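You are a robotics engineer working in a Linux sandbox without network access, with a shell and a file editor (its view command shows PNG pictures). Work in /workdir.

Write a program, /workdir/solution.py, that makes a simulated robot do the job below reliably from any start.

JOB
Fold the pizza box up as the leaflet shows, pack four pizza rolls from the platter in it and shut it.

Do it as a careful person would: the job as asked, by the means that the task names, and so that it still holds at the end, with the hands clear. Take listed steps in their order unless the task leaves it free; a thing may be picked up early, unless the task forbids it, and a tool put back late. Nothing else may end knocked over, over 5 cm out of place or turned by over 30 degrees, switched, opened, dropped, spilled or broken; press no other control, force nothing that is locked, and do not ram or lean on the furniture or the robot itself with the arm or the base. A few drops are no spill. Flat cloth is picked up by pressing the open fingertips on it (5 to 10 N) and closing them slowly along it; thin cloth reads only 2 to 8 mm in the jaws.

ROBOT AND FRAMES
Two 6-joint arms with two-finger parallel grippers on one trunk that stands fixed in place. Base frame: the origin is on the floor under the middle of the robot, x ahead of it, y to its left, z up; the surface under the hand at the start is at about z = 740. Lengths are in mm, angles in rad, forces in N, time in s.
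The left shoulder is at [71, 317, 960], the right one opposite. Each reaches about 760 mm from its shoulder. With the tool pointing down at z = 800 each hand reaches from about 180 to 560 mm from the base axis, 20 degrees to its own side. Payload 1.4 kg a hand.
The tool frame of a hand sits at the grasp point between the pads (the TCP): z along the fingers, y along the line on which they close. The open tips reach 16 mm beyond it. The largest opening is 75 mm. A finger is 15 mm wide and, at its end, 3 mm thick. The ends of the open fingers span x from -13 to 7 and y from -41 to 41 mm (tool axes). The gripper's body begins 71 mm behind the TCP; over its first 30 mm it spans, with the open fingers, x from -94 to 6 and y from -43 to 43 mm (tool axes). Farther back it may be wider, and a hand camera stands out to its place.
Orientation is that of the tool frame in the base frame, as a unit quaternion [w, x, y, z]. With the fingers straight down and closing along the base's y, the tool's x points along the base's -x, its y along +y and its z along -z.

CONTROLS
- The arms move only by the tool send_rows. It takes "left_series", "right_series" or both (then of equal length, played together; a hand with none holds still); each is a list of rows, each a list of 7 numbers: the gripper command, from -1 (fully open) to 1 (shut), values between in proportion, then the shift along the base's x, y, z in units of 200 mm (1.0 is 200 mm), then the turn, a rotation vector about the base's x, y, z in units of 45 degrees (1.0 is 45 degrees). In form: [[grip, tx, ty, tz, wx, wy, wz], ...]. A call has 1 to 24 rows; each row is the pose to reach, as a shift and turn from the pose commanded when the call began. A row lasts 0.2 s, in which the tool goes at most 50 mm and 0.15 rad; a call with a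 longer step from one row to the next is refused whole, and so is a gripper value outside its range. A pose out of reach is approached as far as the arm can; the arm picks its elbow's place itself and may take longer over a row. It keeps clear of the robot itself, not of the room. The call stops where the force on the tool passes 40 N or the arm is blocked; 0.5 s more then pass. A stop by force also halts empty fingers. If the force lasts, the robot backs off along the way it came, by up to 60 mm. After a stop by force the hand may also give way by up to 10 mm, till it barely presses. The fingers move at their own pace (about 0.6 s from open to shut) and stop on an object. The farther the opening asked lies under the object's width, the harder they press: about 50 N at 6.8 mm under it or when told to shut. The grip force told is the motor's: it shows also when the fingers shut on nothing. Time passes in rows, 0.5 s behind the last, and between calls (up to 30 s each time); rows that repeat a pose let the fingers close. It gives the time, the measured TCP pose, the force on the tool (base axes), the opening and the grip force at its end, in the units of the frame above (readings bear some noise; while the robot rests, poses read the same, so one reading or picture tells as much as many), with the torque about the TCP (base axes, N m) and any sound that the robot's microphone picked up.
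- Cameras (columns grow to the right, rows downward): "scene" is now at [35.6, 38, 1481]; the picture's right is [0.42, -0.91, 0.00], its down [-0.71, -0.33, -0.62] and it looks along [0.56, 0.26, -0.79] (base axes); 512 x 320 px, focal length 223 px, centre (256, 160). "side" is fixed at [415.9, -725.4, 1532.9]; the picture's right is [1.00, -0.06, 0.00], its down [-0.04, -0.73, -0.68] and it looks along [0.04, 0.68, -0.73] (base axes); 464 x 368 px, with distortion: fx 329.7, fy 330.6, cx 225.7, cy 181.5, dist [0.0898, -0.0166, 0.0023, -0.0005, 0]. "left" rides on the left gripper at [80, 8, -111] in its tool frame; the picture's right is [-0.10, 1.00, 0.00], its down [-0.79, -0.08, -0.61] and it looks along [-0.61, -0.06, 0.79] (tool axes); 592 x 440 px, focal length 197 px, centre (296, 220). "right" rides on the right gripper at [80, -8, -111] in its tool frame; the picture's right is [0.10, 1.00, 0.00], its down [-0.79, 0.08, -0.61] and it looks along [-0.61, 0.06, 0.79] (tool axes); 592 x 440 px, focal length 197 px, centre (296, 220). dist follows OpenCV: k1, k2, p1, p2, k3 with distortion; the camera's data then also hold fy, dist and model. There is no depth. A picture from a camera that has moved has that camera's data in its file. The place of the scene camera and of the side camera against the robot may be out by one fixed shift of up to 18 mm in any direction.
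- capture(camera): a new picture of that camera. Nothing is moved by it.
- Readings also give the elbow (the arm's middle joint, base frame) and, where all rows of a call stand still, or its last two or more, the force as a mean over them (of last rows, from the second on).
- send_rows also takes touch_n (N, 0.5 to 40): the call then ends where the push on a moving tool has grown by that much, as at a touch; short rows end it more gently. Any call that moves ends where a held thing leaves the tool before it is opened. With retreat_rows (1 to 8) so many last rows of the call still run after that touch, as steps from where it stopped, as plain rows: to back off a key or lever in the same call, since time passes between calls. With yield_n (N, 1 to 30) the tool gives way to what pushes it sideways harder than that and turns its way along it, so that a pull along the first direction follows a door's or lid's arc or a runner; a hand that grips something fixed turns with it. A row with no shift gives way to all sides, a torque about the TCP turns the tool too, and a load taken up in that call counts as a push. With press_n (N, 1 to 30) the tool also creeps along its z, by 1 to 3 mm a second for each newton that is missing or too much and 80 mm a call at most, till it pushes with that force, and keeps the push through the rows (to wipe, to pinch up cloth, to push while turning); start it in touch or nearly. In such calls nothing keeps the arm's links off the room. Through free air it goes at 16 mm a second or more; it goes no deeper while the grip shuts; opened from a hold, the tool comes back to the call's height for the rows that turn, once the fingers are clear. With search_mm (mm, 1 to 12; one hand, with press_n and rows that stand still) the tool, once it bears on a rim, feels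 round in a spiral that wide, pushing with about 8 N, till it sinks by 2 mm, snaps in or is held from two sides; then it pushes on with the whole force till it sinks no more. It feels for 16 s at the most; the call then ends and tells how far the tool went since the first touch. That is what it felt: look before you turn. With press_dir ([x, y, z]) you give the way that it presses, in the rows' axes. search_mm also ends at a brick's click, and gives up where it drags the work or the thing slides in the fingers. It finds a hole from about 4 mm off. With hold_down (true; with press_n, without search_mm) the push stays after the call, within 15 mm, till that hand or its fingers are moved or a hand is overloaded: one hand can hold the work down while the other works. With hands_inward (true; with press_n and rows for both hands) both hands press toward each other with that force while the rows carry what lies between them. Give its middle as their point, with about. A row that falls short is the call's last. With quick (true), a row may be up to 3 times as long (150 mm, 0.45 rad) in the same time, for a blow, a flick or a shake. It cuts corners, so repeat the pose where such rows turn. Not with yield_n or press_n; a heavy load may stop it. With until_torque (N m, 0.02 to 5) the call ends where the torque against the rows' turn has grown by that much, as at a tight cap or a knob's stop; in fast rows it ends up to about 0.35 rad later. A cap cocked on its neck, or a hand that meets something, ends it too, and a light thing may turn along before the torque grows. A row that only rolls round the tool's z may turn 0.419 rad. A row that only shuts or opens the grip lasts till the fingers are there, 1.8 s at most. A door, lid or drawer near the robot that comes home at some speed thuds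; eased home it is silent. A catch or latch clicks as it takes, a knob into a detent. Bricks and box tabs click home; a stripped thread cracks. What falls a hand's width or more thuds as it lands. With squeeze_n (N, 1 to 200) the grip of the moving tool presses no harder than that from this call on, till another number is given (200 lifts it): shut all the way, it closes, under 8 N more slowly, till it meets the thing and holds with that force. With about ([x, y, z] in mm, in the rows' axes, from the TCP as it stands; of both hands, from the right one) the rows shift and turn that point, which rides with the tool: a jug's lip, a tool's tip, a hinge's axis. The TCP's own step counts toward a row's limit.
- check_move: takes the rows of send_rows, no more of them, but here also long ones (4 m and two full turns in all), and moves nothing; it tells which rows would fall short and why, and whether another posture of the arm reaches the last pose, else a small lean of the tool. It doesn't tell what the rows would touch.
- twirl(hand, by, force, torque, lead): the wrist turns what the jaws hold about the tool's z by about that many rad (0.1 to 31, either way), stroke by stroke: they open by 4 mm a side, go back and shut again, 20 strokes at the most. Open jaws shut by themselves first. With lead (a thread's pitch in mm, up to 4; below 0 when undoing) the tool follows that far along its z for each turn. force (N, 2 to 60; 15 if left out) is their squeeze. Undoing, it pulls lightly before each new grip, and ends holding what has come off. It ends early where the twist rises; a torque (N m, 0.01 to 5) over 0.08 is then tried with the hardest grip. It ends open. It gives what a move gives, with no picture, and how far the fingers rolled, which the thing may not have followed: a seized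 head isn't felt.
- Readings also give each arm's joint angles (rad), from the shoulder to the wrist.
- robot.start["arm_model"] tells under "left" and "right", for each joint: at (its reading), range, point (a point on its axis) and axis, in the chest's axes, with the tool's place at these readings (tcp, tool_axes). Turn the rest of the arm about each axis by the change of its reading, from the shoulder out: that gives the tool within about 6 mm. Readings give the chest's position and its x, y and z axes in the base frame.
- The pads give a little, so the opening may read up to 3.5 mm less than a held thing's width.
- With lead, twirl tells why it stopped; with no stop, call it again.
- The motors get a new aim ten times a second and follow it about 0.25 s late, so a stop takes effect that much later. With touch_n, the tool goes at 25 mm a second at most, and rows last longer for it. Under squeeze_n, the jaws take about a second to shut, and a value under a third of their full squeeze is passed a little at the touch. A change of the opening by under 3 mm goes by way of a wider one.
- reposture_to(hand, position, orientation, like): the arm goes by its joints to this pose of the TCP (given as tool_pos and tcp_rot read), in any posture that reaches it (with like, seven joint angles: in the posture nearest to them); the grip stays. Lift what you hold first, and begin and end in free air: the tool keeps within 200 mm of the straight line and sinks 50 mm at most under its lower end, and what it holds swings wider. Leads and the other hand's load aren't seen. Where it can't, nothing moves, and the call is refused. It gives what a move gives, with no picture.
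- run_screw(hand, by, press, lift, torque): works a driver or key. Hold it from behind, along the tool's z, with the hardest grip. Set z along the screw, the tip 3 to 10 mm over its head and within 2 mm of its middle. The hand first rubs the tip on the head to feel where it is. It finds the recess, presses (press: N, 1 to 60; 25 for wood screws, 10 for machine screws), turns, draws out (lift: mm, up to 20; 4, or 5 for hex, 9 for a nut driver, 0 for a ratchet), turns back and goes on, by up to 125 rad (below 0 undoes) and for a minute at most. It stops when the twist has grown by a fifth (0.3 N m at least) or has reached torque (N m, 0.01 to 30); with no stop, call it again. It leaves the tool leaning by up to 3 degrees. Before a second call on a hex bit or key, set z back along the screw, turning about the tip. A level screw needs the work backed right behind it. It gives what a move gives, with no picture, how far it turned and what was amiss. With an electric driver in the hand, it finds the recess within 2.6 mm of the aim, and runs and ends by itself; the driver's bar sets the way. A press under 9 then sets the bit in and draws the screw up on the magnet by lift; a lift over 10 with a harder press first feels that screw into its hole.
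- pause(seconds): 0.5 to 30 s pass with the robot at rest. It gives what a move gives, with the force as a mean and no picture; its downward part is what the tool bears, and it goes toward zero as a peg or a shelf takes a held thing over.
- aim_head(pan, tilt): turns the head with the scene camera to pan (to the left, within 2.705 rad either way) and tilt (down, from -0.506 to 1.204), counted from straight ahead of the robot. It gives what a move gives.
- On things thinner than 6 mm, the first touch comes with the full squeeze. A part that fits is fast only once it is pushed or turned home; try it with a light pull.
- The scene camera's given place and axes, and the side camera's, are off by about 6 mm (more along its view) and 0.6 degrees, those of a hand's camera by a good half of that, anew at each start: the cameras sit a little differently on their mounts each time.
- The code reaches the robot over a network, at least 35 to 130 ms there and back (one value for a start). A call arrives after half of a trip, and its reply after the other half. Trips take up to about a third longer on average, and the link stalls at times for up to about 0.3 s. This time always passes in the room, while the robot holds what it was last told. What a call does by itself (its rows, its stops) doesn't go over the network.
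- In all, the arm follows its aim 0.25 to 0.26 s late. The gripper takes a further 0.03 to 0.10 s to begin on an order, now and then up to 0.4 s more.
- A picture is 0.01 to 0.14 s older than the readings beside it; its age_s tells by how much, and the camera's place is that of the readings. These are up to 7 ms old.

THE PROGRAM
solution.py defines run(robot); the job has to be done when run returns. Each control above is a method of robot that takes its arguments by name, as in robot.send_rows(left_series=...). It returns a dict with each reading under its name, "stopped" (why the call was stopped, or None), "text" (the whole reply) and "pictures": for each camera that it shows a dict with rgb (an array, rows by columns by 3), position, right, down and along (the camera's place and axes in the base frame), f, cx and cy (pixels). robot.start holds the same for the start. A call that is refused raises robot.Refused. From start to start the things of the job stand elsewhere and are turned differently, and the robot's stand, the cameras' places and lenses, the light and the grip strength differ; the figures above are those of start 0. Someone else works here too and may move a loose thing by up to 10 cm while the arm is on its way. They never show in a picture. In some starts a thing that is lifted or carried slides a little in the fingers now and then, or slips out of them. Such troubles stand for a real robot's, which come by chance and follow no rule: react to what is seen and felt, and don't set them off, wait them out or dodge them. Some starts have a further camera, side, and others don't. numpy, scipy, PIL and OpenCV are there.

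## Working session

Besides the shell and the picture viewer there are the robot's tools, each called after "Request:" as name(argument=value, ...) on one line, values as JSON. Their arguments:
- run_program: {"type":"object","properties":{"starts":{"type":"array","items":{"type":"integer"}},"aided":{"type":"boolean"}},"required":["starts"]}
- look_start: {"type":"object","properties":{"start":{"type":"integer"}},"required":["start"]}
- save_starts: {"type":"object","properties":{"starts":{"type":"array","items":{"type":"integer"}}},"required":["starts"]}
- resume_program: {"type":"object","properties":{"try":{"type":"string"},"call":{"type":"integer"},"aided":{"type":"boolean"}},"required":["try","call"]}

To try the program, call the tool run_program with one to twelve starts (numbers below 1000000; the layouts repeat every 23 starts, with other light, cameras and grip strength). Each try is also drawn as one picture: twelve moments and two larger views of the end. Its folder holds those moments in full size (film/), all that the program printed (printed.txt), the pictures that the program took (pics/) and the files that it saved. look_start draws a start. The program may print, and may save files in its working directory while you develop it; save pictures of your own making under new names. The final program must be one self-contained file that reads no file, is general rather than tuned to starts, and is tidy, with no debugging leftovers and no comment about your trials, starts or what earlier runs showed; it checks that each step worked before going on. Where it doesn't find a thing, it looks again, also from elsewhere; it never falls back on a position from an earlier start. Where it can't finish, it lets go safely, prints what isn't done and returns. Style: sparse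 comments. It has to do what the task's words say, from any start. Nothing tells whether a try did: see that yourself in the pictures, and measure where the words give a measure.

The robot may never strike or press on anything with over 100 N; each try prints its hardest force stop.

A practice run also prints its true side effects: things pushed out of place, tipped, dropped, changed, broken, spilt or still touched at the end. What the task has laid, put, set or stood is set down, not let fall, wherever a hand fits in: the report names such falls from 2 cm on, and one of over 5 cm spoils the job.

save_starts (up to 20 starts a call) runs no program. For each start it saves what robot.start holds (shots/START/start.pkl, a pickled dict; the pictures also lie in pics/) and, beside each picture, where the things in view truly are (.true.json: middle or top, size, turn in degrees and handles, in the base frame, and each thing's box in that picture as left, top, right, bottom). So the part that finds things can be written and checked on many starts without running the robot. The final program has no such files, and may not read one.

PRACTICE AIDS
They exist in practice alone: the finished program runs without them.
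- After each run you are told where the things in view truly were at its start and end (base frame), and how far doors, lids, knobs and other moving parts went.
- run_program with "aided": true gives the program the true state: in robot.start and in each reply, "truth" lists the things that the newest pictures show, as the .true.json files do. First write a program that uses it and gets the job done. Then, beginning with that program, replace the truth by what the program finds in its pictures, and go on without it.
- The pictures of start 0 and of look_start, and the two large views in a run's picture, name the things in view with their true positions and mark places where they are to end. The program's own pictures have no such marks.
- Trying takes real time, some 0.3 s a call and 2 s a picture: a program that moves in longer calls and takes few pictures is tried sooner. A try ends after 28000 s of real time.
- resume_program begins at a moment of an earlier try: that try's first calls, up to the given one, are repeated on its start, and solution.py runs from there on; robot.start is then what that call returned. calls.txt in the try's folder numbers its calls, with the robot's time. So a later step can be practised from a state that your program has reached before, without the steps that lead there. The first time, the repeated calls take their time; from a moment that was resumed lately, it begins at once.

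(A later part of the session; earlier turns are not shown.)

```bash
cd /workdir/dev; cat world.py core.py
```

```text
from est import *
def spin(axis,a):
    c,s=np.cos(a),np.sin(a); M=np.tile(np.eye(4),(len(a),1,1)); i,j=(axis+1)%3,(axis+2)%3
    M[:,i,i]=M[:,j,j]=c; M[:,j,i]=s; M[:,i,j]=-s; return M
def links(h,Q):
    s=SIGN[h]; Q=np.atleast_2d(Q).T; A=np.eye(4); F=[]
    for p,ax,a in(([60,-300*s,960],2,s*Q[0]),([20,0,0],1,Q[1]),([0,0,264],1,Q[2]-np.pi/2),([245,0,60],1,Q[3]-np.pi/2),([0,0,-74],0,-s*(Q[4]-np.pi/2)),([0,0,0],2,-s*Q[5])):
        A=A@T(None,p)@spin(ax,a); F.append(A)
    return F+[A@T(DOWN,[-44,0,-166.3])]
def row(a,b,r,n): return [[*c,r] for c in np.linspace(a,b,n)]
ARM=[(1,row([0,0,60],[0,0,264],45,5)),(2,row([0,0,0],[50,0,60],45,2)+row([90,0,60],[245,0,60],40,5)),(3,row([0,0,0],[60,0,-25],42,2)+row([70,0,-74],[0,0,-74],38,3))]
BODY=row([-44,0,-166],[-44,0,-110],34,3)+row([20,0,-128],[85,0,-118],21,4)+[c for y in(-32,0,32) for c in row([-78,y,-76],[-10,y,-76],18,3)]
def fingers(g):
    return [c for s in(-1,1) for x0,x1,z,r,n in((-4,4,13.5,2.5,2),(-16,3,0,3.5,3),(-31,0,-20,6.5,3),(-48,-5,-40,12,3)) for c in row([x0,s*(g/2+r*.8),z],[x1,s*(g/2+r*.8),z],r,n)]
def spheres(h,Q,g):
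    F=links(h,Q); out=[]; rr=[]
    for i,b in ARM+[(6,BODY+fingers(g))]:
        b=np.array(b,float); out.append(np.einsum('nij,kj->nki',F[i][:,:3,:3],b[:,:3])+F[i][:,None,:3,3]); rr.append(b[:,3])
    return np.concatenate(out,1),np.concatenate(rr)
NF=len(fingers(0))
def boxdist(P,lo,hi): return np.linalg.norm(np.maximum(np.maximum(np.subtract(lo,P),P-hi),0),axis=-1)
def to_room(P,r,back=610):
    d=np.minimum(boxdist(P[:,5:],[-300,-430,0],[180,430,880]),boxdist(P[:,5:],[-100,-90,880],[90,90,1600]))
    d=np.minimum(d,(back-P[:,5:,0]+.25*(P[:,5:,2]-740))*.97)
    return (d-r[5:]).min(1)
def to_card(P,r,B,ang,skip=()):
    F=frames(ang); d=P[...,2]-B[2,3]
    for n,(nn,c) in zip(NAMES,HULL):
        if n in skip: continue
        X=ap(inv(B@F[n]),P); d=np.minimum(d,np.hypot(np.maximum((X[...,:2]@nn.T-c).max(-1),0),X[...,2])-1.5)
    return d-r
def to_arm(P,r,P2,r2):
    k=r>10; k2=r2>10; k[-NF::NF//2]=True; k2[-NF::NF//2]=True
    return (np.linalg.norm(P[:,k,None]-P2[:,None,k2],axis=-1)-r[k,None]-r2[k2]).min((1,2))
def iks(h,Ms):
    s=[ik(h,M) for M in Ms]; return np.array([q for q,_ in s]),min(m for _,m in s)
def angles(**kw): return rad([kw.get(n,0) for n in HINGES])
def crease(ang,n):
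    par,pt,way,_=PANELS[n]; y=np.array([*way,0.])
    return frames(ang)[par]@T(np.c_[np.cross(y,UP),y,UP],[*pt,0])
def finger(Hf,x,y,z,phi,g,flip=0,pitch=0,outer=1):
    """the tip of the outer (1) or inner (-1) finger, or the middle (0), at x y z of a crease's frame"""
    R=rx(phi-90)@ry(pitch)@rz(180*flip)@DOWN; side=outer*(-1 if flip else 1); lead=np.clip(.5+R[2,0]*-60,-7,6) if pitch else .5
    return Hf@T(R,np.array([x,y,z],float)-R@[lead,side*g/2,16])
def presser(X,Y,az,lean,flip,z=3):
    return finger(T(rz(az),[X,Y,0]),0,0,z,90,0,flip,lean,0)
WIDTH={'S':48.3,'W':39.8,'L':39.3}
def wipe_path(w,a0,top,phi0=90):
    """outer tip in the crease's frame: angle, y, z, hand angle"""
    out=[]
    for a in np.linspace(a0,top,int((top-a0)/9)+2):
        phi=np.interp(a,[40,90],[phi0,90]); d=lambda t:np.array([np.cos(rad(t)),np.sin(rad(t))])
        l0=min((w*np.sin(rad(a0))+1.5)/np.sin(rad(phi0)),.4*w); l=np.interp(a,[45,85],[l0,.4*w])
        p=w*d(a)-l*d(max(phi,a))+1.5*d(a-90)*min(a/60,1)
        out.append((a,*p,phi))
    return out
import copy,sys,glob,pickle,itertools
from bot import Log,load,blend
from world import *
np.set_printoptions(precision=1,suppress=True,linewidth=220,legacy='1.25')
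L_,R_=H
def other(h): return H[h=='left']
def up(M,dz): return T(None,[0,0,dz])@M
def back(M,d): return M@T(None,[0,0,-d])
HOME={h:T(DOWN,[215,-610*SIGN[h],950]) for h in H}
STIFF=np.array([80,80,80,10,10,10])
def within(h,M):
    q=ik(h,M)[0]; lo=LIM[:,0]+[.02,.02,.5,.02,.02,.02]; short=max(lo[2]-q[2],0)
    return fk(h,np.clip(q+short*np.array([0,-.5,1,-.5,0,0]),lo,LIM[:,1]-.02))
class Stuck(Exception): pass
class Core:
    def __init__(s,robot):
        s.r=robot; s.last=robot.start; s.e=Est(robot.start); s.cmd={h:s.read(h) for h in H}; s.gap={h:75. for h in H}
        s.bias={h:np.zeros(3) for h in H}; s.unsure={}; s.rng=np.random.default_rng(0); s.back=610; s.k=0; s.th={}; s.note(robot.start)
    def read(s,h): return pose_of(s.last,h)
    def q(s,h): return ik(h,s.read(h))[0]
    @property
    def B(s): return s.e.box()
    @property
    def ang(s): return s.e.x[ANG]
    def at(s,h): return inv(s.B)@s.e.true(h,s.q(h))
    def jaws(s,h): return s.last[h+'_finger_gap']
    def aim(s,h,M,F=None,y=0):
        A=s.e.aim(h,T(None,s.bias[h])@s.B@M)
        if F is None: return A
        q=ik(h,A)[0]; _,pt,ax=axes(h,q)
        dq=np.cross(ax,(ap(A,[1,y,16])-pt)/1000)@(s.B[:3,:3]@F)/STIFF; X=fk(h,q+dq)
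        over=max(1,np.linalg.norm(X[:3,3]-A[:3,3])/105,abs(X[2,3]-A[2,3])/75,np.linalg.norm(logr(X[:3,:3]@A[:3,:3].T))/.36)
        return fk(h,q+dq/over)
    def play(s,h,way,step=40,turn=.13,**kw):
        A,g=s.cmd[h],s.gap[h]; rows=[]
        for B,gb in way:
            g=g if gb is None else gb
            n=int(max(np.linalg.norm(B[:3,3]-A[:3,3])/step,np.linalg.norm(logr(B[:3,:3]@A[:3,:3].T))/turn))+1
            rows+=[(blend(A,B,k/n),g) for k in range(1,n+1)]; A=B
        m=iks(h,[M for M,_ in rows])[1]
        if m<-.03 and s.last['t']>getattr(s,'tr',0)+10: s.tr=s.last['t']; print('REACH',h,round(m,2))
        if m<-.25: raise Stuck('a pose is out of reach')
        rows=[(within(h,M),g) for M,g in rows]
        size=-(-len(rows)//-(-len(rows)//24))
        for i in range(0,len(rows),size):
            A=s.cmd[h]; part=rows[i:i+size]
            a=[[float(np.clip(1-g/37.5,-1,1)),*map(float,(M[:3,3]-A[:3,3])/200),*map(float,logr(M[:3,:3]@A[:3,:3].T)/(np.pi/4))] for M,g in part]
            r=s.last=s.r.send_rows(**{h+'_series':a},**kw); s.note(r); s.cmd[h],s.gap[h]=part[-1]
            extra=[l[:150] for l in r['text'].split('\n') if not l.startswith(('t:','left_','right_','chest','head','left joints','right joints','stops so'))]
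            if extra: print('   >',r['t'],extra)
            if r['stopped']: s.cmd[h]=s.read(h); return False
        return True
    def move(s,h,way,**kw): return s.play(h,[(s.aim(h,w[0],*w[2:]),w[1]) for w in way],**kw)
    def to(s,h,M,g=None,F=None,y=0,**kw): return s.move(h,[(M,g,F,y)],**kw)
    def wait(s,h,rows): return s.play(h,[(s.cmd[h],None)]*rows)
    def exact(s,h,M,g=None,tol=1.):
        for k in range(4):
            s.to(h,M,g); err=s.B[:3,:3]@(M-s.at(h))[:3,3]
            if np.linalg.norm(err)<tol or k==3: break
            s.bias[h]+=np.clip(err*.8,-8,8)
    def lag(s,h): return ik(h,s.cmd[h])[0]-s.q(h)
    def push(s,h,dq,y=0):
        """the force at the fingertip that such a lag of the joints stands for"""
        A,pt,ax=axes(h,s.q(h)); Jt=np.cross(ax,(ap(A,[1,y,16])-pt)/1000)
        return np.linalg.lstsq(Jt/STIFF[:,None]**.5,dq*STIFF**.5,rcond=None)[0]@s.B[:3,:3]
    def follow(s,h,M,g=None,most=18,tol=2.,tries=3,step=12,**kw):
        """goes to a pose against whatever resists, with a limited force"""
        q=ik(h,s.aim(h,M))[0]
        for k in range(tries):
            dq=s.lag(h); dq*=min(1,most/(np.linalg.norm(s.push(h,dq))+.01))
            if not s.play(h,[(fk(h,q+dq),g)],step=step,**kw): return False
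            if np.linalg.norm(ap(M,[1,0,16])-ap(s.at(h),[1,0,16]))<tol: return True
        return False
    def room(s,h,Q,g,skip=(),B=None,ang=None,fine=True,others=None):
        """least clearance of each posture from the room, the card and the other arm"""
        P,r=spheres(h,Q,g); o=other(h); d=to_card(P,r,s.B if B is None else B,s.ang if ang is None else ang,skip)
        apart=[to_arm(P,r,*spheres(o,q,s.jaws(o)))-10 for q in([s.q(o)] if others is None else others)]
        return np.min([to_room(P,r,s.back),d[:,:None if fine else -NF].min(1),*apart],0)
    def travel(s,h,M,g=None):
        s.bias[h]=np.zeros(3); g=s.gap[h] if g is None else g; A,B=s.read(h),s.aim(h,M); q0,q1=ik(h,A)[0],ik(h,B)[0]
        real=lambda Q:Q+s.e.dq(h,q1,s.e.x)
        def judge(via):
            pts=[q0,*via,q1]; Q=np.vstack([np.linspace(a,b,int(abs(b-a).max()/.07)+2)[1:] for a,b in zip(pts,pts[1:])])
            d=s.room(h,real(Q),g); far=[abs(Q-q).max(1)*120 for q in(q0,q1)]
            need=np.minimum(22,np.minimum(ends[0]-3+far[0]*.5,ends[1]-3+far[1]*.5))
            return (d-need).min(),Q
        ends=s.room(h,real(np.array([q0,q1])),g); best=judge([])
        for k in range(150):
            if best[0]>=0: break
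            dz=[30,60,100,150][k%4]; via=[]
            for X,q in((A,q0),(B,q1)):
                v,m=ik(h,up(X,dz)); via.append(v if m>0 else q-[0,dz/400,0,0,0,0])
            if k>3: via=[via[0],(via[0]+via[1])/2+s.rng.normal(0,.35,6)*[1,1,1,1.5,1.5,1],via[1]][k%3==0:3-(k%5==0)]
            best=max(best,judge(np.clip(via,LIM[:,0]+.05,LIM[:,1]-.05)),key=lambda t:t[0])
        if best[0]<0: print('TIGHT',h,best[0].round(),ends.round())
        Q=best[1]
        s.resync(h); ok=s.play(h,[(fk(h,q),g) for q in Q[(len(Q)-1)%2::2]],step=48,turn=.145)
        if s.resync(h): ok=s.play(h,[(B,g)])
        return ok
    def resync(s,h):
        D=inv(s.cmd[h])@s.read(h)
        if np.linalg.norm(D[:3,3])<11 and np.linalg.norm(logr(D[:3,:3]))<.05: return False
        print('RESYNC',D[:3,3]); s.cmd[h]=s.read(h); return True
    def home(s,h):
        q=s.q(h)
        if q[2]<.9: s.resync(h); s.play(h,[(fk(h,q+[0,-.35,.45,-.1,0,0]),None)])
        s.travel(h,inv(s.B)@HOME[h],75)
    def choose(s,hands,options,make,g=30,skip=(),cost=lambda o:0,others=None):
        """the arm and option whose poses keep best within reach and clear"""
        out=[]
        for h,o in itertools.product(hands,options):
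            Q,m=iks(h,[s.aim(h,M) for M in make(*o)])
            c=s.room(h,Q+s.e.dq(h,Q[0],s.e.x),g,skip,fine=False,others=others).min() if m>0 else 0
            out.append((min(m/.25,c/15,1)-5*(m<.02)-2*(c<0)-cost(o)-.02*abs(Q[0]-s.q(h)).max(),h,o,round(m,2),round(c)))
        t=max(out,key=lambda t:t[0])
        if s.loud or t[0]<.3: print('  choose',round(t[0],2),*t[1:])
        return t[1],t[2]
    def snap(s,h):
        r=s.r.capture(camera=h); s.note(r); return s.q(h),r['pictures'][h],inv(s.read(h))@camT(r['pictures'][h])
    def hidden(s,p,C,hands):
        mask=np.zeros(p['rgb'].shape[:2],np.uint8)
        for o in hands:
            P,rr=spheres(o,s.q(o),s.jaws(o)); Pc=ap(inv(C),P[0])
            for u,z,a in zip(proj(p,Pc),Pc,rr):
                if z[2]>a+20: cv2.circle(mask,tuple(int(v) for v in u),int((a+12)*p['f']*np.linalg.norm(z)/z[2]**2),1,-1)
        return mask
    def own(s,h,p,g):
        mask=np.zeros(p['rgb'].shape[:2],np.uint8); y=g/2
        for m in(1,-1):
            for part in([(6,-9,-114),(6,21,-114),(6,22,-90),(6,-9,-90)],[(6,-9,-96),(6,31,-95),(6,43,-78),(6,37,-58),(6,-9,-58)],
                        [(6,y-1,18),(6,y+4,18),(-8,y-1,17),(6,y+22,-48),(6,y+22,-75),(6,y-2,-64),(-52,y-1,-56)]):
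                cv2.fillConvexPoly(mask,cv2.convexHull(np.int32(proj(p,ap(inv(s.e.TC[h]),np.multiply(part,[1,m,1]))))),1)
        return cv2.dilate(mask,np.ones((7,7)))
    def fit(s,h,shot=None):
        """updates the estimate from a picture of the hand's camera, if the picture bears it out"""
        q,p,_=shot or s.snap(h); pic=Pic(p,s.hidden(p,camT(p),[other(h)])|s.own(h,p,s.jaws(h))); s.e.moved(h,q); s.k+=1; A=s.e.true(h,q); x0=s.e.x[:3].copy(); res=[]
        merit=lambda n,share,chi:n*(1.5-.5/max(share,.1))-.3*chi
        def priors():
            for wide in(0,1,2.5):
                e=copy.deepcopy(s.e); i=np.arange(NX)[PLAY[h]]; e.P[i,i]+=(wide*SPLAY)**2; e.shake(5*wide,2*wide); yield e,1-.04*wide
            for v in locate(pic,s.e.camera(h,q,s.e.x)[0],s.ang,x0,126,40):
                e=copy.deepcopy(s.e); e.place(v[1:],8,3); yield e,.8
        for k,(prior,trust) in enumerate(priors()):
            e=copy.deepcopy(prior); r=e.update(h,q,pic,s.unsure); res.append((merit(*r)*trust,r,prior,e)); _,r,prior,e=max(res,key=lambda t:t[0])
            if r[0]>40 and r[1]>(.84 if k<2 else .72): break
        changed=dict(s.unsure); new={}
        for n in HINGES:
            good,seen=e.share.get(n,(0,0))
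            if e.locked and n in FRONT: continue
            if n in changed or r[1]>.55 and seen>=12 and good<.3*seen:
                lo,hi=changed.get(n,(-9,111)); A0=np.r_[e.ang(n),np.arange(lo,hi+1,3.)]; score=e.scan(h,q,pic,n,A0)-abs(A0-A0[0])/20
                if n in changed or score.max()>score[0]+8: new[n]=A0[score.argmax()]; prior.guess(n,new[n],3); e.x[4+HINGES.index(n)]=rad(new[n])
        if new: start=e.x; e=copy.deepcopy(prior); r=e.update(h,q,pic,start=start)
        copy.deepcopy(e).update(h,q,pic,start=e.x,draw=f'o{s.k:02d}.png')
        ok=r[0]>40 and r[1]>.66
        if ok: s.e=e; s.unsure={}
        err={SH[n]:(e.ang(SH[n]),t['now']) for n,t in s.fresh.items() if n in SH}; bad=' '.join(f'{n}:{a:.0f}/{b:.0f}' for n,(a,b) in err.items() if abs(a-b)>4 or n in new)
        if s.loud or not ok or len(res)>3 or set(new)-set(changed) or max([abs(a-b) for a,b in err.values()]+[0])>7: print(f'  look {s.k} {h[0]}',[round(t[0]) for t in res],r,'hand',(e.true(h,q)-A)[:3,3],'box',(e.x[:3]-x0)*[1,1,57.3],bad,'' if ok else 'LOST')
        return ok
    def look(s,h,**spans):
        """finds the box again; spans: for hinges just worked on, the least, likeliest and greatest angle"""
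        for n,(lo,a,hi) in spans.items(): s.e.guess(n,a,4); s.unsure[n]=(lo,hi)
        if s.fit(h): return True
        s.e.shake(10,4)
        for X,Y,z in((0,30,130),(-120,30,150),(60,40,110),(-200,40,120)):
            make=lambda az,fl,lean:[presser(X,Y,az,lean,fl,z)]
            _,o=s.choose([h],itertools.product(range(0,360,45),(0,1),(15,35)),make,30); s.travel(h,make(*o)[0])
            if s.fit(h): return False
        raise Stuck('the box is not to be seen')
    def reach(s,h,options,make,g,cost=lambda o:0,clear=20,others=None):
        """goes to the first pose of the best option, and makes sure that the box is still there"""
        options=list(options)
        for k in range(4):
            _,o=s.choose([h],options,make,clear,NAMES,cost,others); B=s.B; s.travel(h,make(*o)[0],g); stayed=s.look(h); D=inv(B)@s.B
            if stayed and np.linalg.norm(D[:3,3])<15 and abs(D[0,1])<.08: return o
        raise Stuck('the box does not stay put')
    def note(s,r):
        if r.get('truth'): s.fresh={t['name'].replace('pizza box ',''):t for t in r['truth']}; s.th.update(s.fresh)
    def say(s,tag,h,Hf=None,y=0):
        t=s.th['pizza box']; M=s.at(h) if Hf is None else inv(Hf)@s.at(h); R=(s.B if Hf is None else s.B@Hf)[:3,:3]
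        print(f"{tag} t{s.last['t']} {h[0]}{ap(M,[.5,y*s.jaws(h)/2,16])} ph{np.degrees(np.arctan2(-M[2,2],-M[1,2])):.0f} g{s.jaws(h)}/{s.last[h+'_finger_force']:.0f} F{(np.array(s.last[h+'_force'])@R).round()} box{np.int_(t['centre'])},{t['yaw']%360-180:.0f},{t['tilt']}",' '.join(f"{SH[n]}={t['now']:.0f}" for n,t in s.fresh.items() if n in SH and abs(t['now'])>1.5 and(s.show is None or SH[n] in s.show)))
    show=None; loud=0; unsure={}
SH={'right side':'nS','left side':'fS','right front ear':'nFE','left front ear':'fFE','right back ear':'nBE','left back ear':'fBE','front wall':'FW','wall top':'WT','inner wall':'IW','back wall':'BW','lid':'LID','right lid wing':'nW','left lid wing':'fW','lid flap':'FL'}
def mark(b,name):
    pickle.dump({**{k:v for k,v in b.__dict__.items() if k not in('r','last')},'n':b.r.n},open(f'ck_{name}.pkl','wb')); print('MARK',name,b.r.n)
def begin(cls,robot,ck=None):
    robot=Log(robot); sys.stdout=open('out.txt','w',buffering=1)
    if ck is None: return cls(robot)
    d=pickle.load(open(glob.glob(f'/workdir/runs/{ck[0]}*/ck_{ck[1]}.pkl')[0],'rb'))
    b=cls.__new__(cls); b.r=robot; b.last=robot.start; robot.n=d.pop('n'); b.__dict__.update(d); b.unsure={}; return b
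```

```bash
cd /workdir/dev; cat job.py
```

```text
from core import *
def side(flip): return -1 if flip else 1
def pol(r,a): return r*np.array([np.cos(rad(a)),np.sin(rad(a))])
SPAN={'S':(0,-45,45),'W':(-10,20,-40),'L':(0,-35,35)}
class Job(Core):
    slow=0
    def cheat_start(s):
        b=s.th['pizza box']; s.e.x[:3]=[*b['centre'][:2],rad(b['yaw']-90)]
        s.survey(R_)
    def now(s,n): return [t['now'] for k,t in s.th.items() if SH.get(k)==n][0]
    def survey(s,h):
        spots=[(-20,0,50,0),(-130,20,90,20),(-230,30,90,20),(-30,30,70,20)] if h==R_ else[(100,10,60,15),(110,30,90,25),(150,0,60,35)]; shots=[]
        for k,(X,Y,z,lean) in enumerate(spots):
            make=lambda az,fl:[presser(X,Y,az,lean,fl,z)]
            _,o=s.choose([h],itertools.product(range(60*k,360,180) if h==R_ else range(20*k,360,60),(0,1)),make,75); s.travel(h,make(*o)[0],75); shots.append(s.snap(h))
        s.e.TC[h]=hand_eye([p for _,p,_ in shots],shots[0][2])
        if s.e.TC[h] is None: raise Stuck('no eye')
        if not sum(s.fit(h,shot) for shot in shots): raise Stuck('survey')
    def pinch(s,n,N=21,top=118,phi=86,sq=13):
        w=WIDTH[n[-1]]; a0=s.e.ang(n); d=min(68-w,22)
        Hf=lambda:crease(s.ang,n); pose=lambda x,fl,phi,g:finger(Hf(),x,-d,1.5,phi,g,fl,0,-1); g=w*np.cos(rad(a0))+d; g0=min(g+6,75)
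        h=R_; o=s.reach(h,itertools.product(SPAN[n[-1]],(0,1)),lambda *o:[up(pose(*o,phi,g0),45),pose(*o,phi,g0),pose(*o,top,50)],g0,lambda o:abs(o[0])/200,70)
        y=-side(o[1]); F=lambda k:Hf()[:3,:3]@[0,-3*k,-N*k]; a0=s.now(n)
        def st():
            M=inv(Hf())@s.at(h); return f"{np.degrees(np.arctan2(-M[2,2],-M[1,2])):.1f} {ap(M,[.5,y*s.jaws(h)/2,16])[1:]} g{s.jaws(h)}/{s.last[h+'_finger_force']:.0f} F{(np.array(s.last[h+'_force'])@(s.B@Hf())[:3,:3]).round()[1:]}"
        s.exact(h,up(pose(*o,phi,g0),10),g0); held=False; log=[]
        if s.move(h,[(up(pose(*o,phi,g0),4),g0)]+[(pose(*o,phi,g0),g0,F(k),y*g0/2) for k in(0,.15,.4,.7,1)]):
            log.append(st())
            if s.move(h,[(pose(*o,phi,g),g-25,F(1),y*g/2)]*3,squeeze_n=sq):
                log.append(st())
                if s.move(h,[(pose(*o,u,g-(u-87)**2/200),g-25,F(1),y*g/2) for u in np.linspace(phi,top,6)[1:]],turn=.149,step=49): s.wait(h,2)
                held=s.last[h+'_finger_force']>4; log.append(f'g{s.jaws(h)} a{s.now(n)}')
        s.to(h,s.at(h),g0,None,squeeze_n=200); s.to(h,up(pose(*o,90,g0),45),g0); s.e.shake(3,1)
        print(f'pinch {n} {o} N{N} sq{sq} phi{phi} a{a0}',' | '.join(log),'=>',s.now(n))
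        a=s.e.ang(n); s.look(h,**{n:(a-3,a+10,a+24)}); return held
    def crimp(s,n,leans=(55,65,75,84),hold=15,turns=(120,127,134,141,147)):
        w=WIDTH[n[-1]]; Hf=lambda:crease(s.ang,n)
        def depth(a0,phi): return min((w*np.sin(rad(a0))-.5)/np.sin(rad(phi)),w*.45)
        def pose(x,fl,a,phi,l,g): return finger(Hf(),x,*(pol(w,a)-pol(l,phi)+pol(1.5,phi-90)),phi,g,fl)
        def make(x,fl,phi,turn):
            a0=s.e.ang(n); phi=max(phi,a0); l=depth(a0,phi); return [back(pose(x,fl,a0,phi,l,20),45)]+[pose(x,fl,a,max(a,phi),l,20) for a in(a0,90,turn)]
        h=R_; o=s.reach(h,itertools.product(SPAN[n[-1]],(0,1),leans,turns),make,30,lambda o:abs(o[0])/200+(max(o[2],s.e.ang(n))-45)/150-o[3]/60)
        a0=s.e.ang(n); phi=max(o[2],a0); turn=o[3]; l=depth(a0,phi); P=lambda a,ph,g:pose(*o[:2],a,ph,l,g)
        g=min(l*np.tan(rad(phi-a0))+3,w*.8); out=T(None,Hf()[:3,:3]@[0,*pol(3,phi-90)]); print('crimp',n,o,'l',round(l),'g',round(g)); y=side(o[1]); s.show=[n]
        s.exact(h,back(out@P(a0,phi,g+7),l+8),g+7,1.5); s.exact(h,out@P(a0,phi,g+7),g+7)
        s.move(h,[(P(a0,phi,g),0)]*2); s.say('shut',h,Hf(),y)
        if s.jaws(h)<.8:
            s.to(h,back(P(a0,phi,g),45),30); s.e.shake(5,2); s.look(h,**{n:(0,a0-4,a0+6)}); return False
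        s.move(h,[(P(t,max(t,phi),3),0) for t in np.linspace(a0,turn,12)[1:]]); s.wait(h,hold); s.say('held',h,Hf(),y); held=.8<s.jaws(h)<5
        rest=max(turn*.57,phi-10); X=P(rest,max(rest,phi),3)
        s.move(h,[(P(t,max(t,phi),3),0) for t in np.linspace(turn,rest,6)[1:]]); s.to(h,X,25); s.to(h,up(X,45))
        s.e.shake(8,3); s.look(h,**{n:(turn*.57-15,turn*.56,turn*.57+3) if held else(a0-6,a0+10,75)}); return held
    def squeeze(s,n,peak,top=122,N=22,hold=3):
        w=WIDTH[n[-1]]; Hf=lambda:crease(s.ang,n); edge=w*np.cos(rad(s.e.ang(n)))+1.5; d=min(68-edge,40); g=d+edge; t=top-90
        pose=lambda x,fl,phi,g:finger(Hf(),x,-d,1.5,phi,g,fl,0,-1); end=(1.5+d*np.sin(rad(peak))+1.5*np.cos(rad(peak)))/np.sin(rad(peak-t))
        h=R_; o=s.reach(h,itertools.product(SPAN[n[-1]],(0,1)),lambda *o:[up(pose(*o,95,75),60),pose(*o,95,75),pose(*o,top,50)],75,lambda o:abs(o[0])/200,70)
        y=-side(o[1]); F=Hf()[:3,:3]@[0,-2,-N]; F2=Hf()[:3,:3]@[0,-6,-N]; s.show=[n]; print('squeeze',n,o,'d',round(d),'end',round(end,1))
        s.exact(h,up(pose(*o,95,75),10),75,2); s.move(h,[(pose(*o,95,75),75,F*k,y*37) for k in(0,.3,.65,1)])
        s.move(h,[(pose(*o,u,k),k,F,y*k/2) for u,k in zip(np.linspace(95,top,6),np.linspace(70,g-5,6))]); s.say('rolled',h,Hf(),y)
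        ks=np.linspace(g-9,end-1.5,int((g-end-8)/4)); s.move(h,[(pose(*o,top,k),k,F2,y*k/2) for k in ks]); s.say('shut',h,Hf(),y); s.last=s.r.pause(seconds=hold); s.note(s.last); s.say('held',h,Hf(),y)
        s.move(h,[(pose(*o,top,k),k,F,y*k/2) for k in np.linspace(end+5,g-5,5)]+[(pose(*o,100,70),70)]); s.to(h,up(pose(*o,95,70),60))
        s.e.shake(4,2); s.look(h,**{n:(s.e.ang(n)-4,peak*.55,97)})
    def shift(s,goal,n='nS',x=-45):
        w=WIDTH['S']; pose=lambda fl,p,lean:finger(crease(s.ang,n),x,*pol(w-24,s.e.ang(n)),s.e.ang(n)+lean,0,fl,p,0)
        def way():
            D=inv(s.B)@goal; return [blend(np.eye(4),D,t) for t in np.linspace(0,1,int(max(np.linalg.norm(D[:3,3])/15,abs(logr(D[:3,:3])[2])/.06))+2)]
        W=way(); make=lambda *o:[up(pose(*o),45)]+[X@pose(*o) for X in(W[0],W[len(W)//2],W[-1])]
        h=R_; o=s.reach(h,itertools.product((0,1),(0,-20,20),(0,10)),make,30,lambda o:abs(o[1])/100+o[2]/50,30)
        M=pose(*o); s.exact(h,M,30,1.5); s.move(h,[(M,0)]*2); A=s.at(h)
        s.move(h,[(X@M,0) for X in way()[1:]]); s.show=[n]; s.say('shifted',h); C=s.at(h)@inv(A); N=s.B@C
        s.to(h,C@M,30); s.to(h,up(C@M,45)); s.e.x[:3]=[*N[:2,3],np.arctan2(N[1,0],N[0,0])]; s.e.shake(6,4); s.look(h)
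    def fold(s,n,goal):
        phis=itertools.cycle((86,85.2,86.8,86,84.5,87.5)); squeezed=0
        for k in range(12):
            a=s.e.ang(n)
            if a>=goal or squeezed and a>goal-6: return
            if a<15: s.pinch(n,phi=next(phis))
            elif a<52:
                if not s.crimp(n): s.pinch(n,phi=next(phis))
            else: s.squeeze(n,158); squeezed+=1
        raise Stuck(n)
    def ear(s,n):
        m=1 if n[0]=='n' else -1; e=1 if n[1]=='F' else -1; h=R_
        def pose(fl,a,wall=90):
            y,z=pol(31.4,wall); R=rz(90-90*e-m*e*a)
            return T(R@rz(180*fl)@DOWN,[e*93.3,m*(91.6+y),z+1.5]+R@[45 if fl else 37,0,16])
        make=lambda fl,lead,top:[up(pose(fl,s.e.ang(n)+lead),40)]+[pose(fl,a) for a in np.linspace(s.e.ang(n)+lead,top,9)]
        fl,lead,top=s.reach(h,itertools.product((0,1),(0,8,16,24),(162,155,148,140,125,110)),make,30,lambda o:o[1]/100-o[2]/50)
        a0=s.e.ang(n)+lead; M=pose(fl,a0,s.e.ang(n[0]+'S')); g=26+lead; s.exact(h,M,g,1.5); s.move(h,[(M,0)]*2); s.show=[n,n[0]+'S']; held=s.jaws(h)>.8; rest=a0
        if held:
            s.move(h,[(pose(fl,a),0) for a in np.linspace(a0,top,int((top-a0)/8)+2)],turn=.149); s.wait(h,8); s.say(f'{n} {fl} {lead} {top}',h); rest=top*.52
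            s.move(h,[(pose(fl,a),0) for a in np.linspace(top,rest,int((top-rest)/8)+2)[1:]],turn=.149)
        M=pose(fl,rest,86); s.to(h,M,26); s.to(h,up(M,40))
        s.e.shake(4,2); s.look(h,**{n:(a0-lead-3,rest,rest+9)}); print('ear',n,s.e.ang(n).round(),s.now(n))
    def settle(s,goal,tol=18):
        for k in range(3):
            D=inv(s.B)@goal
            if np.linalg.norm(D[:2,3])<tol and abs(logr(D[:3,:3])[2])<rad(5): return
            s.shift(goal)
    def hold(s):
        pose=lambda fl,phi,p,z=1.5:finger(crease(s.ang,'FW'),0,86,z,phi,0,fl,p,0)
        h=L_; o=s.reach(h,itertools.product((0,1),(45,52),(0,-15,15)),lambda *o:[pose(*o,40),pose(*o)],0,lambda o:o[1]/200+abs(o[2])/150)
        s.exact(h,pose(*o,10),0,2); s.move(h,[(pose(*o,3),0,[0,0,-k]) for k in(0,3,6,8)]); s.say('hold',h)
        return pose(*o,60)
    def front(s):
        Hf=lambda:crease(s.ang,'FW')
        wall=lambda x,fl,p:finger(crease(s.ang,'nS'),x,*pol(26,s.e.ang('nS')),s.e.ang('nS')+2,0,fl,p,0)
        def pose(fl,p,I,O=None,phi=45):
            d=np.subtract(I if O is None else O,I); g=np.linalg.norm(d)
            return finger(Hf(),0,*I,90+np.degrees(np.arctan2(d[1],d[0])) if g else phi,g,fl,p,-1),g
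        def tip(fw,wt,iw,r=28): return pol(48.1,fw)+pol(6.6,fw+wt)+pol(r,fw+wt+iw)+pol(1.5,fw+wt+iw-90)
        lift=[(87,10)]+[tip(a,8,6)+pol(3,a-90) for a in(10,25,40,55,70,85)]+[tip(90,20,10)+[2,1]]
        roll=[(tip(89,35,12),(8,32)),(tip(85,55,15),(8,28)),(tip(86,70,25),(4,25)),(tip(87,75,45),(3.5,21)),((-24,24),(4,15)),((-16,15),(4,15))]
        make=lambda *o:[pose(*o,I)[0] for I in lift[::2]]+[pose(*o,*r)[0] for r in roll]+[up(pose(*o,*roll[-1])[0],60)]
        _,o=s.choose([L_],itertools.product((0,1),(0,-10,10,-20,20)),make,30,NAMES,lambda o:abs(o[1])/50)
        Q=iks(L_,[s.aim(L_,M) for M in make(*o)])[0]; s.travel(L_,pose(*o,(125,45))[0],0)
        w=s.reach(R_,itertools.product((-68,68),(0,1),(0,-15,15,-30,30)),lambda *w:[up(wall(*w),45),wall(*w)],30,lambda w:abs(w[2])/200+wall(*w)[0,3]/200,30,Q)
        print('front',o,w); M=wall(*w); s.exact(R_,M,30,1.5); s.move(R_,[(M,0)]*2); s.e.guess('nS',s.e.ang('nS'),3); s.e.shake(2,1); s.look(L_); s.show=['FW','WT','IW','nS','fS','nFE','fFE']
        M=s.cmd[R_]; s.play(R_,[(s.B@about([-96.6,0,0],[0,-rad(8),0])@inv(s.B)@M,0)],step=8); s.say('pitched',R_)
        s.exact(L_,pose(*o,(118,12))[0],0,2); s.move(L_,[pose(*o,lift[0])],step=15); s.say('under',L_,Hf())
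        s.play(R_,[(up(M,-5),0)],step=8); s.say('down',R_)
        for I in lift[1:]: s.follow(L_,*pose(*o,I),tol=4,tries=2); s.say(f'{I.round()}',L_,Hf())
        for r in roll: s.follow(L_,*pose(*o,*r),tol=3,most=14); s.say(f'{np.round(r[0])} {s.push(L_,s.lag(L_)).round()}',L_,Hf(),-side(o[0]))
        X=pose(*o,(-8,14),(1.5,14))[0]; s.follow(L_,X,20); s.o=o; s.M=M
    def seat(s,z=14,N=30,turn=16):
        Hf=lambda:crease(s.ang,'FW'); o=s.o; M=s.M; X=finger(Hf(),0,-3.3,z,90,0,*o,0)
        s.play(L_,[(s.cmd[L_],12)]*2); s.say('shut',L_,Hf())
        s.play(L_,[(s.cmd[L_],0)]*2,squeeze_n=N); s.say('shut',L_,Hf()); A=s.at(L_)
        for a in np.arange(4,turn+1,4):
            Y=Hf()@about([0,1.5,48],[rad(a),0,0])@inv(Hf())@A; s.to(L_,Y,0,[0,0,-a*.6]); s.say(f'roll{a}',L_,Hf())
            if 'click' in s.last['text']: break
        s.to(L_,A,35,squeeze_n=200); s.say('open',L_,Hf()); s.to(L_,up(X@T(rx(0)),60)); s.say('up',L_,Hf())
        s.e.lock(); s.e.shake(4,2); s.look(L_); s.play(R_,[(M,30)]); s.play(R_,[(up(M,50),30)]); s.say('end',R_)
    def bw(s):
        l=s.th['lid']; d=np.subtract(l['centre'],l['pivot']); tot=np.degrees(np.arctan2(d[2],-d[:2]@s.B[:2,0])); return f"BW {tot-l['now']:.0f} piv{l['pivot']}"
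    def rock(s,top=80):
        wall=lambda x,fl,p:finger(crease(s.ang,'nS'),x,*pol(22,s.e.ang('nS')),s.e.ang('nS'),0,fl,p,0)
        turn=lambda a:about([-96.6,0,0],[0,-rad(a),0])
        make=lambda *w:[up(wall(*w),45)]+[turn(a)@wall(*w) for a in np.linspace(0,top,5)]
        w=s.reach(R_,itertools.product((0,),(0,1),(0,-15,15,-30,30)),make,30,lambda w:abs(w[2])/200); M=wall(*w); print('rock',w)
        s.exact(R_,M,30,1.5); s.move(R_,[(M,0)]*2); s.show=['BW','LID','nBE','fBE','nW','fW','FL']
        for a in(20,40,60,top): s.move(R_,[(up(turn(b)@M,-3),0) for b in np.linspace(a-15,a,4)]); s.say(f'rock{a}',R_)
        s.move(R_,[(turn(b)@M,0) for b in np.linspace(top,0,14)]); s.say('back',R_); s.to(R_,M,30); s.to(R_,up(M,50)); s.e.shake(5,2); s.e.guess('BW',s.now('BW'),3); s.look(R_); print(s.e.ang('BW'),s.bw())
    def lidtip(s,fl,p,b,l,off=1.5):
        r=np.interp(b+l,[50,95],[158,125])
        return finger(crease(s.ang*0,'BW'),0,*(pol(48.1,b)+pol(r,b+l)+pol(off,b+l-90)),np.interp(b+l,[90,180],[45,70]),0,fl,p,-1)
    def shut(s,b1=88):
        Hf=lambda:crease(s.ang,'BW'); b0=s.e.ang('BW'); pose=s.lidtip
        wall=lambda x,fl,p:finger(crease(s.ang,'FW'),x,-3.3,20,90,0,fl,p,0)
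        arc=[(b,4) for b in np.linspace(b0,b1,5)]+[(b1,l) for l in(15,25,35)]
        make=lambda *o:[pose(*o,b0,0,30)]+[pose(*o,*a) for a in arc+[(b1,60),(b1,90)]]
        _,o=s.choose([R_],itertools.product((0,1),(0,-15,15)),make,0,NAMES,lambda o:abs(o[1])/100)
        Q=iks(R_,[s.aim(R_,M) for M in make(*o)[:-2]])[0]; s.travel(R_,back(make(*o)[0],60),0)
        w=s.reach(L_,itertools.product((0,),(0,1),(0,-15,15)),lambda *w:[up(wall(*w),50),wall(*w)],30,lambda w:abs(w[2])/200,30,Q); print('shut',o,w)
        M=wall(*w); s.exact(L_,M,30,1.5); s.move(L_,[(M,0)]*2,squeeze_n=200); s.to(L_,M,0,[0,0,-5]); s.to(R_,make(*o)[0]); s.show=['BW','LID','nBE','fBE','nW','fW','FL']
        for a in arc: s.follow(R_,pose(*o,*a),0,most=6,tol=4,tries=2); s.say(f'{np.round(a)} {s.bw()}',R_,Hf())
        s.o=o; s.w=w; s.M=M
    def close(s,b1=88):
        Hf=lambda:crease(s.ang,'BW'); o=s.o; w=s.w; pose=s.lidtip; M=s.M
        horn=lambda y,z,phi=55:finger(crease(s.ang,'FW'),0,y,z,phi,0,*w[1:],0)
        s.to(L_,M,30); s.say(f'open {s.bw()}',L_); s.to(L_,up(M,45),step=20); s.say(f'up {s.bw()}',L_); s.to(L_,horn(20,70),0); s.say(f'free {s.bw()}',L_)
        s.exact(L_,horn(-13,53),0,1.5); s.say('horn',L_)
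        for l in(45,55,62,69,75,80,84):
            s.follow(R_,pose(*o,b1,l),0,most=10,tol=3,tries=2); s.say(f'{l} {s.bw()}',R_,Hf())
            if l in(69,84): s.snap(L_)
        s.to(L_,horn(25,65)); s.say(f'out {s.bw()}',L_)
        for l in(88,92,95):
            s.follow(R_,pose(*o,b1,l),0,most=10,tol=3,tries=2); s.say(f'{l} {s.bw()}',R_,Hf())
        s.snap(L_); mark(s,'down'); s.wait(R_,5)
        for dz in(5,10,20,40,70): s.to(R_,up(pose(*o,b1,90),dz),step=10); s.say(f'off{dz} {s.bw()}',R_)
        s.snap(L_); s.last=s.r.pause(seconds=10); s.note(s.last); s.say(f'later {s.bw()}',R_)
    def hold2(s):
        pose=lambda fl,p,z=49.6:finger(crease(s.ang,'FW'),0,-3,z,50,0,fl,p,0)
        h=L_; o=s.reach(h,itertools.product((0,1),(0,-15,15)),lambda *o:[pose(*o,90),pose(*o)],0,lambda o:abs(o[1])/150)
        s.exact(h,pose(*o,58),0,2); s.move(h,[(pose(*o,51),0,[0,0,-k]) for k in(0,3,6,10,14,18,8)]); s.say('hold',h)
        return pose(*o,100)
    def rolls(s,h):
        q,p,_=s.snap(h); C=s.e.camera(h,q,s.e.x)[0]; return find_rolls(p,C)
    def pack(s,places):
        h=L_; spots=[(-33,-33),(-33,33),(33,-33),(33,33)]
        def grip(xy,yaw,tilt,z):
            R=rz(yaw)@ry(-tilt)@DOWN; return T(R,np.r_[xy,z]-R@[0,0,12])
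        for spot in spots:
            xy=min(places,key=lambda p:np.linalg.norm(p)); places=[p for p in places if p is not xy]
            best=[]
            for tilt in(0,12,24,36):
                a=[(min(iks(h,[s.aim(h,grip(xy,yaw,tilt,z)) for z in(13,85)])[1],.3),-abs(yaw+90)/900,yaw) for yaw in range(-180,180,15)]; a=max(a,key=lambda t:t[0]+t[1])
                for yaw in range(-180,180,15):
                    Q,m=iks(h,[s.aim(h,grip(spot,yaw,tilt,z)) for z in(11,75)])
                    c=s.room(h,Q+s.e.dq(h,Q[0],s.e.x),60,('base',),fine=False).min() if m>0 else 0
                    P,r=spheres(h,Q[:1]+s.e.dq(h,Q[0],s.e.x),60); f=to_card(P+[0,0,0],r,s.B@T(None,[0,0,0]),s.ang,('base',))[0,-NF:]; k=P[0,-NF:,2]>765
                    best.append((min(a[0]/.25,m/.25,c/15,f[k].min()/10,1)-tilt/150-abs(yaw-a[2])/900,tilt,a[2],yaw,round(a[0],2),round(m,2),round(c),round(f[k].min())))
            _,tilt,y0,y1,*rest=max(best); print('pack',xy,spot,tilt,y0,y1,rest)
            s.travel(h,grip(xy,y0,tilt,85),75)
            seen=[ap(inv(s.B),[*p,754])[:2] for p in s.rolls(h)]; new=min(seen,key=lambda p:np.linalg.norm(p-xy)); print(' seen',np.array(seen),new-xy); xy=new
            s.exact(h,grip(xy,y0,tilt,40),75,2); s.to(h,grip(xy,y0,tilt,13),step=15); log=[]
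            for g in(56,52,49,46,43,40):
                s.play(h,[(s.cmd[h],g)]*2); log.append((g,s.jaws(h),s.last[h+'_finger_force']))
                if log[-1][2]>3.5: break
            print(log); g=50
            s.to(h,grip(xy,y0,tilt,80)); s.say('lift',h); s.bias[h]*=0; s.to(h,grip(spot,y1,tilt,80)); s.look(h); s.exact(h,grip(spot,y1,tilt,35),None,2); s.to(h,grip(spot,y1,tilt,11),step=12); s.say('down',h)
            s.move(h,[(grip(spot,y1,tilt,11),g+10)]*2,squeeze_n=200); s.to(h,grip(spot,y1,tilt,85)); print([(ap(inv(s.B),t['centre']),t['tilt']) for t in s.last['truth'] if t['name']=='pizza roll'])
    def shut2(s,b1=89,l1=67):
        Hf=lambda:crease(s.ang,'BW'); b0=s.e.ang('BW'); pose=s.lidtip
        horn=lambda fl,p,X,z:finger(crease(s.ang*0,'FW'),0,X-96.6,z-1.5,55,0,fl,p,0)
        arc=[(b,4) for b in np.linspace(b0,b1,5)]+[(b1,l) for l in(15,25,35,45,54,61,l1)]
        make=lambda *o:[pose(*o,b0,0,30)]+[pose(*o,*a) for a in arc+[(b1,90)]]
        _,o=s.choose([R_],itertools.product((0,1),(0,-15,15)),make,0,NAMES,lambda o:abs(o[1])/100)
        Q=iks(R_,[s.aim(R_,M) for M in make(*o)])[0]; s.travel(R_,back(make(*o)[0],60),0)
        w=s.reach(L_,itertools.product((0,1),(0,-15,15)),lambda *w:[horn(*w,125,70),horn(*w,101,38),horn(*w,81,55)],0,lambda w:abs(w[1])/200,0,Q); print('shut',o,w)
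        s.exact(L_,horn(*w,101,38),0,1.5); s.to(R_,make(*o)[0]); s.show=['BW','LID','nBE','fBE','nW','fW','FL']
        for a in arc: s.follow(R_,pose(*o,*a),0,most=6,tol=4,tries=2); s.say(f'{np.round(a)} {s.bw()}',R_,Hf())
        s.o=o; s.w=w; s.e.guess('BW',90,.5); s.e.guess('LID',l1-3,1); s.snap(L_); s.snap(R_); print(s.e.ang('LID'),s.e.ang('FL'))
    def close2(s,b1=89):
        Hf=lambda:crease(s.ang,'BW'); o=s.o; w=s.w; pose=s.lidtip
        horn=lambda X,z:finger(crease(s.ang*0,'FW'),0,X-96.6,z-1.5,55,0,*w,0)
        def lid(l): s.follow(R_,pose(*o,b1,l),0,most=8,tol=3,tries=2); s.say(f'{l} {s.bw()}',R_,Hf())
        def tip(*P): s.follow(L_,horn(*P),most=5,tol=2,tries=2); s.say(f'tuck{np.round(P)} {s.bw()}',L_)
        horn=lambda X,z:finger(crease(s.ang*0,'FW'),0,X-96.6,z-1.5,72,0,*w,0)
        s.move(L_,[(horn(135,50),0),(horn(125,80),0)]); lid(72); s.e.guess('LID',70,1); X,_,z=ap(frames(s.ang)['FL'],[-367.3,0,0]); print('tip',X,z)
        s.exact(L_,horn(X+10,z-15),0,1.5); s.say('ready',L_)
        for P in np.linspace([X,z-15],[77,59],4): tip(*P); print(s.room(L_,s.q(L_)[None],0,NAMES))
        lid(76); lid(80); tip(84,59); lid(85); s.snap(L_); s.to(L_,horn(115,88)); s.say(f'out {s.bw()}',L_)
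        for l in(88,92,95): s.follow(R_,pose(*o,b1,l),0,most=10,tol=3,tries=2); s.say(f'{l} {s.bw()}',R_,Hf())
        mark(s,'down')
        for dz in(5,10,20,40,70): s.to(R_,up(pose(*o,b1,90),dz),step=10); s.say(f'off{dz} {s.bw()}',R_)
        s.snap(L_)
        for t in(2,8,20,30): s.last=s.r.pause(seconds=t); s.note(s.last); s.say(f'later {s.bw()}',R_)
def find_rolls(p,C):
    R,G,B=cv2.GaussianBlur(p['rgb'].astype(np.float32),(0,0),.8).transpose(2,0,1)
    m=cv2.morphologyEx(np.uint8(((R-B)/(R+B+20)>.22)&(R>1.12*G)),cv2.MORPH_CLOSE,np.ones((3,3)))
    g=np.stack(np.meshgrid(np.arange(150,850,2.),np.arange(-500,650,2.)),-1); u=np.float32(proj(p,ap(inv(C),np.dstack([g,np.full(g.shape[:2],754)]))))
    top=cv2.morphologyEx(cv2.remap(m,u,None,cv2.INTER_NEAREST),cv2.MORPH_OPEN,cv2.getStructuringElement(cv2.MORPH_ELLIPSE,(13,13)))
    n,lab,st,c=cv2.connectedComponentsWithStats(top)
    return [c[i]*2+[150,-500] for i in range(1,n) if 1500<st[i,4]*4<4200]
```

```bash
cd /workdir/dev; cat bot.py exp.py o v.py; cat ../tmp/tr.py; cat ../solution.py; ls ../tmp | head -80; ls ../runs/065_start58; cat ../runs/065_start58/printed.txt | tail -30
```

```text
import pickle, numpy as np, cv2
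from kin import *
H=('left','right')
class Log:
    def __init__(s,robot):
        s.r=robot; s.start=robot.start; s.Refused=robot.Refused; s.f=open('log.pkl','wb'); s.n=0
        s.put('start',{},robot.start)
    def put(s,name,kw,r):
        pickle.dump((name,kw,r),s.f); s.f.flush()
    def __getattr__(s,name):
        def f(**kw):
            r=getattr(s.r,name)(**kw); s.put(name,kw,r); s.n+=1; return r
        return f
def load(path):
    L=[]
    with open(path+'/log.pkl','rb') as f:
        while True:
            try: L.append(pickle.load(f))
            except EOFError: return L
def blend(A,B,t):
    return T(rotv(t*logr(B[:3,:3]@A[:3,:3].T))@A[:3,:3],A[:3,3]+t*(B[:3,3]-A[:3,3]))
class Bot:
    def __init__(s,robot):
        s.r=robot; s.last=robot.start
        s.cmd={h:pose_of(s.last,h) for h in H}; s.gap={h:s.last[h+'_finger_gap'] for h in H}
    def read(s,h): return pose_of(s.last,h)
    def rows(s,h,way,step,turn):
        A,g=s.cmd[h],s.gap[h]; out=[]
        for B,gb in way:
            gb=g if gb is None else gb
            n=int(max(np.linalg.norm(B[:3,3]-A[:3,3])/step,np.linalg.norm(logr(B[:3,:3]@A[:3,:3].T))/turn))+1
            out+=[(blend(A,B,k/n),gb) for k in range(1,n+1)]
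            A,g=B,gb
        return out
    def play(s,ways,step=40,turn=.13,**kw):
        R={h:s.rows(h,w,step,turn) for h,w in ways.items()}
        n=max(map(len,R.values()))
        for h in R:
            R[h]+=R[h][-1:]*(n-len(R[h]))
            m=min(ik(h,M)[1] for M,_ in R[h])
            if m<0: raise RuntimeError(f'REACH {h} {m:.3f}')
        size=-(-n//-(-n//23))
        for i in range(0,n,size):
            a={}
            for h in R:
                A=s.cmd[h]
                a[h+'_series']=[[float(np.clip(1-g/37.5,-1,1)),*map(float,(M[:3,3]-A[:3,3])/200),*map(float,logr(M[:3,:3]@A[:3,:3].T)/(np.pi/4))] for M,g in R[h][i:i+size]]
            r=s.last=s.r.send_rows(**a,**kw)
            for h in R: s.cmd[h],s.gap[h]=R[h][i:i+size][-1]
            extra=[l for l in r['text'].split('\n') if not l.startswith(('t:','left_','right_','chest','head','left joints','right joints','stops so'))]
            if extra: print('   >',r['t'],extra)
            if r['stopped'] or 'out of reach' in r['text']:
                for h in R: s.cmd[h]=s.read(h)
                return False
        return True
    def go(s,h,M,gap=None,**kw): return s.play({h:[(M,gap)]},**kw)
    def snap(s,c):
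        r=s.r.capture(camera=c); s.truth=r.get('truth'); return r['pictures'][c]
from job import *
def run(robot):
    s=begin(Job,robot,('062','half')); s.close2()
#!/bin/bash
d=$(ls -d /workdir/runs/* | tail -1); [ -n "$1" ] && [ "$1" != - ] && d=$(ls -d /workdir/runs/$1* | tail -1)
cut -c1-210 $d/out.txt | tail -n ${2:-200}; tail -5 $d/printed.txt | cut -c1-200
import sys,glob,cv2
sys.path.insert(0,'/workdir/dev')
from mont import mont
d=sorted(glob.glob('/workdir/runs/*'))[-1] if sys.argv[1]=='-' else sorted(glob.glob('/workdir/runs/'+sys.argv[1]+'*'))[0]
L=[]
for k in sys.argv[2].split(','):
    f=glob.glob(f'{d}/film/{int(k[1:]):02d}_*')[0] if k[0]=='f' else glob.glob(f'{d}/pics/{int(k[1:]):03d}_*.png')[0] if k[0]=='p' else f'{d}/o{int(k):02d}.png'
    i=cv2.imread(f)
    if k[0]=='p' and 'scene' not in f and 'side' not in f: i=i[::-1,::-1].copy()
    if k[0] not in 'fp': i=cv2.resize(i,None,fx=.5,fy=.5,interpolation=cv2.INTER_AREA)
    cv2.putText(i,k,(3,14),0,.5,(0,255,255),1); L.append(i)
mont(L,int(sys.argv[3]) if len(sys.argv)>3 else 2,scale=float(sys.argv[4]) if len(sys.argv)>4 else 1)
import sys; sys.path.insert(0,'/workdir/dev')
from job import *
L=load(glob.glob('/workdir/runs/'+sys.argv[1]+'*')[0]); t0,t1=map(float,sys.argv[2:4]); h=sys.argv[4] if len(sys.argv)>4 else 'right'
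for name,kw,r in L[1:]:
    if name!='send_rows' or not t0<=r['t']<=t1: continue
    b=[t for t in r['truth'] if t['name']=='pizza box']; A=pose_of(r,h)
    print(r['t'],len(kw.get(h+'_series',[])),A[:3,3],'z',A[:3,2]*57.3,'F',np.round(r[h+'_force']),'g',r[h+'_finger_gap'],r[h+'_finger_force'],b and(np.int_(b[0]['centre']),b[0]['yaw']))
import sys; sys.path.insert(0,'/workdir/dev'); sys.dont_write_bytecode=True
from exp import run
a.py
arm.py
b.py
blk.py
c.py
cal.pkl
cal2.pkl
col.py
e.py
f.py
fe.py
g.py
hand.py
he.py
he2.py
k.py
l0.png
lay.py
loc.py
m.png
o0.png
o1.png
o10.png
o11.png
o12.png
o13.png
o14.png
o15.png
o16.png
o17.png
o18.png
o19.png
o2.png
o20.png
o21.png
o22.png
o23.png
o24.png
o25.png
o26.png
o27.png
o28.png
o29.png
o3.png
o30.png
o31.png
o4.png
o5.png
o6.png
o7.png
o8.png
o9.png
off.py
off2.py
own.py
pl.py
plate.py
r18_0.png
r18_1.png
r18_2.png
r18_4.png
r19_0.png
r19_1.png
r19_2.png
r19_4.png
r20_0.png
r20_1.png
r20_2.png
r20_4.png
r21_0.png
r21_1.png
r21_2.png
r21_4.png
r22_0.png
r22_1.png
r22_2.png
r22_4.png
r23_0.png
r23_1.png
r23_2.png
calls.txt
ck_down.pkl
film
film.png
log.pkl
out.txt
pics
printed.txt
solution.py
```

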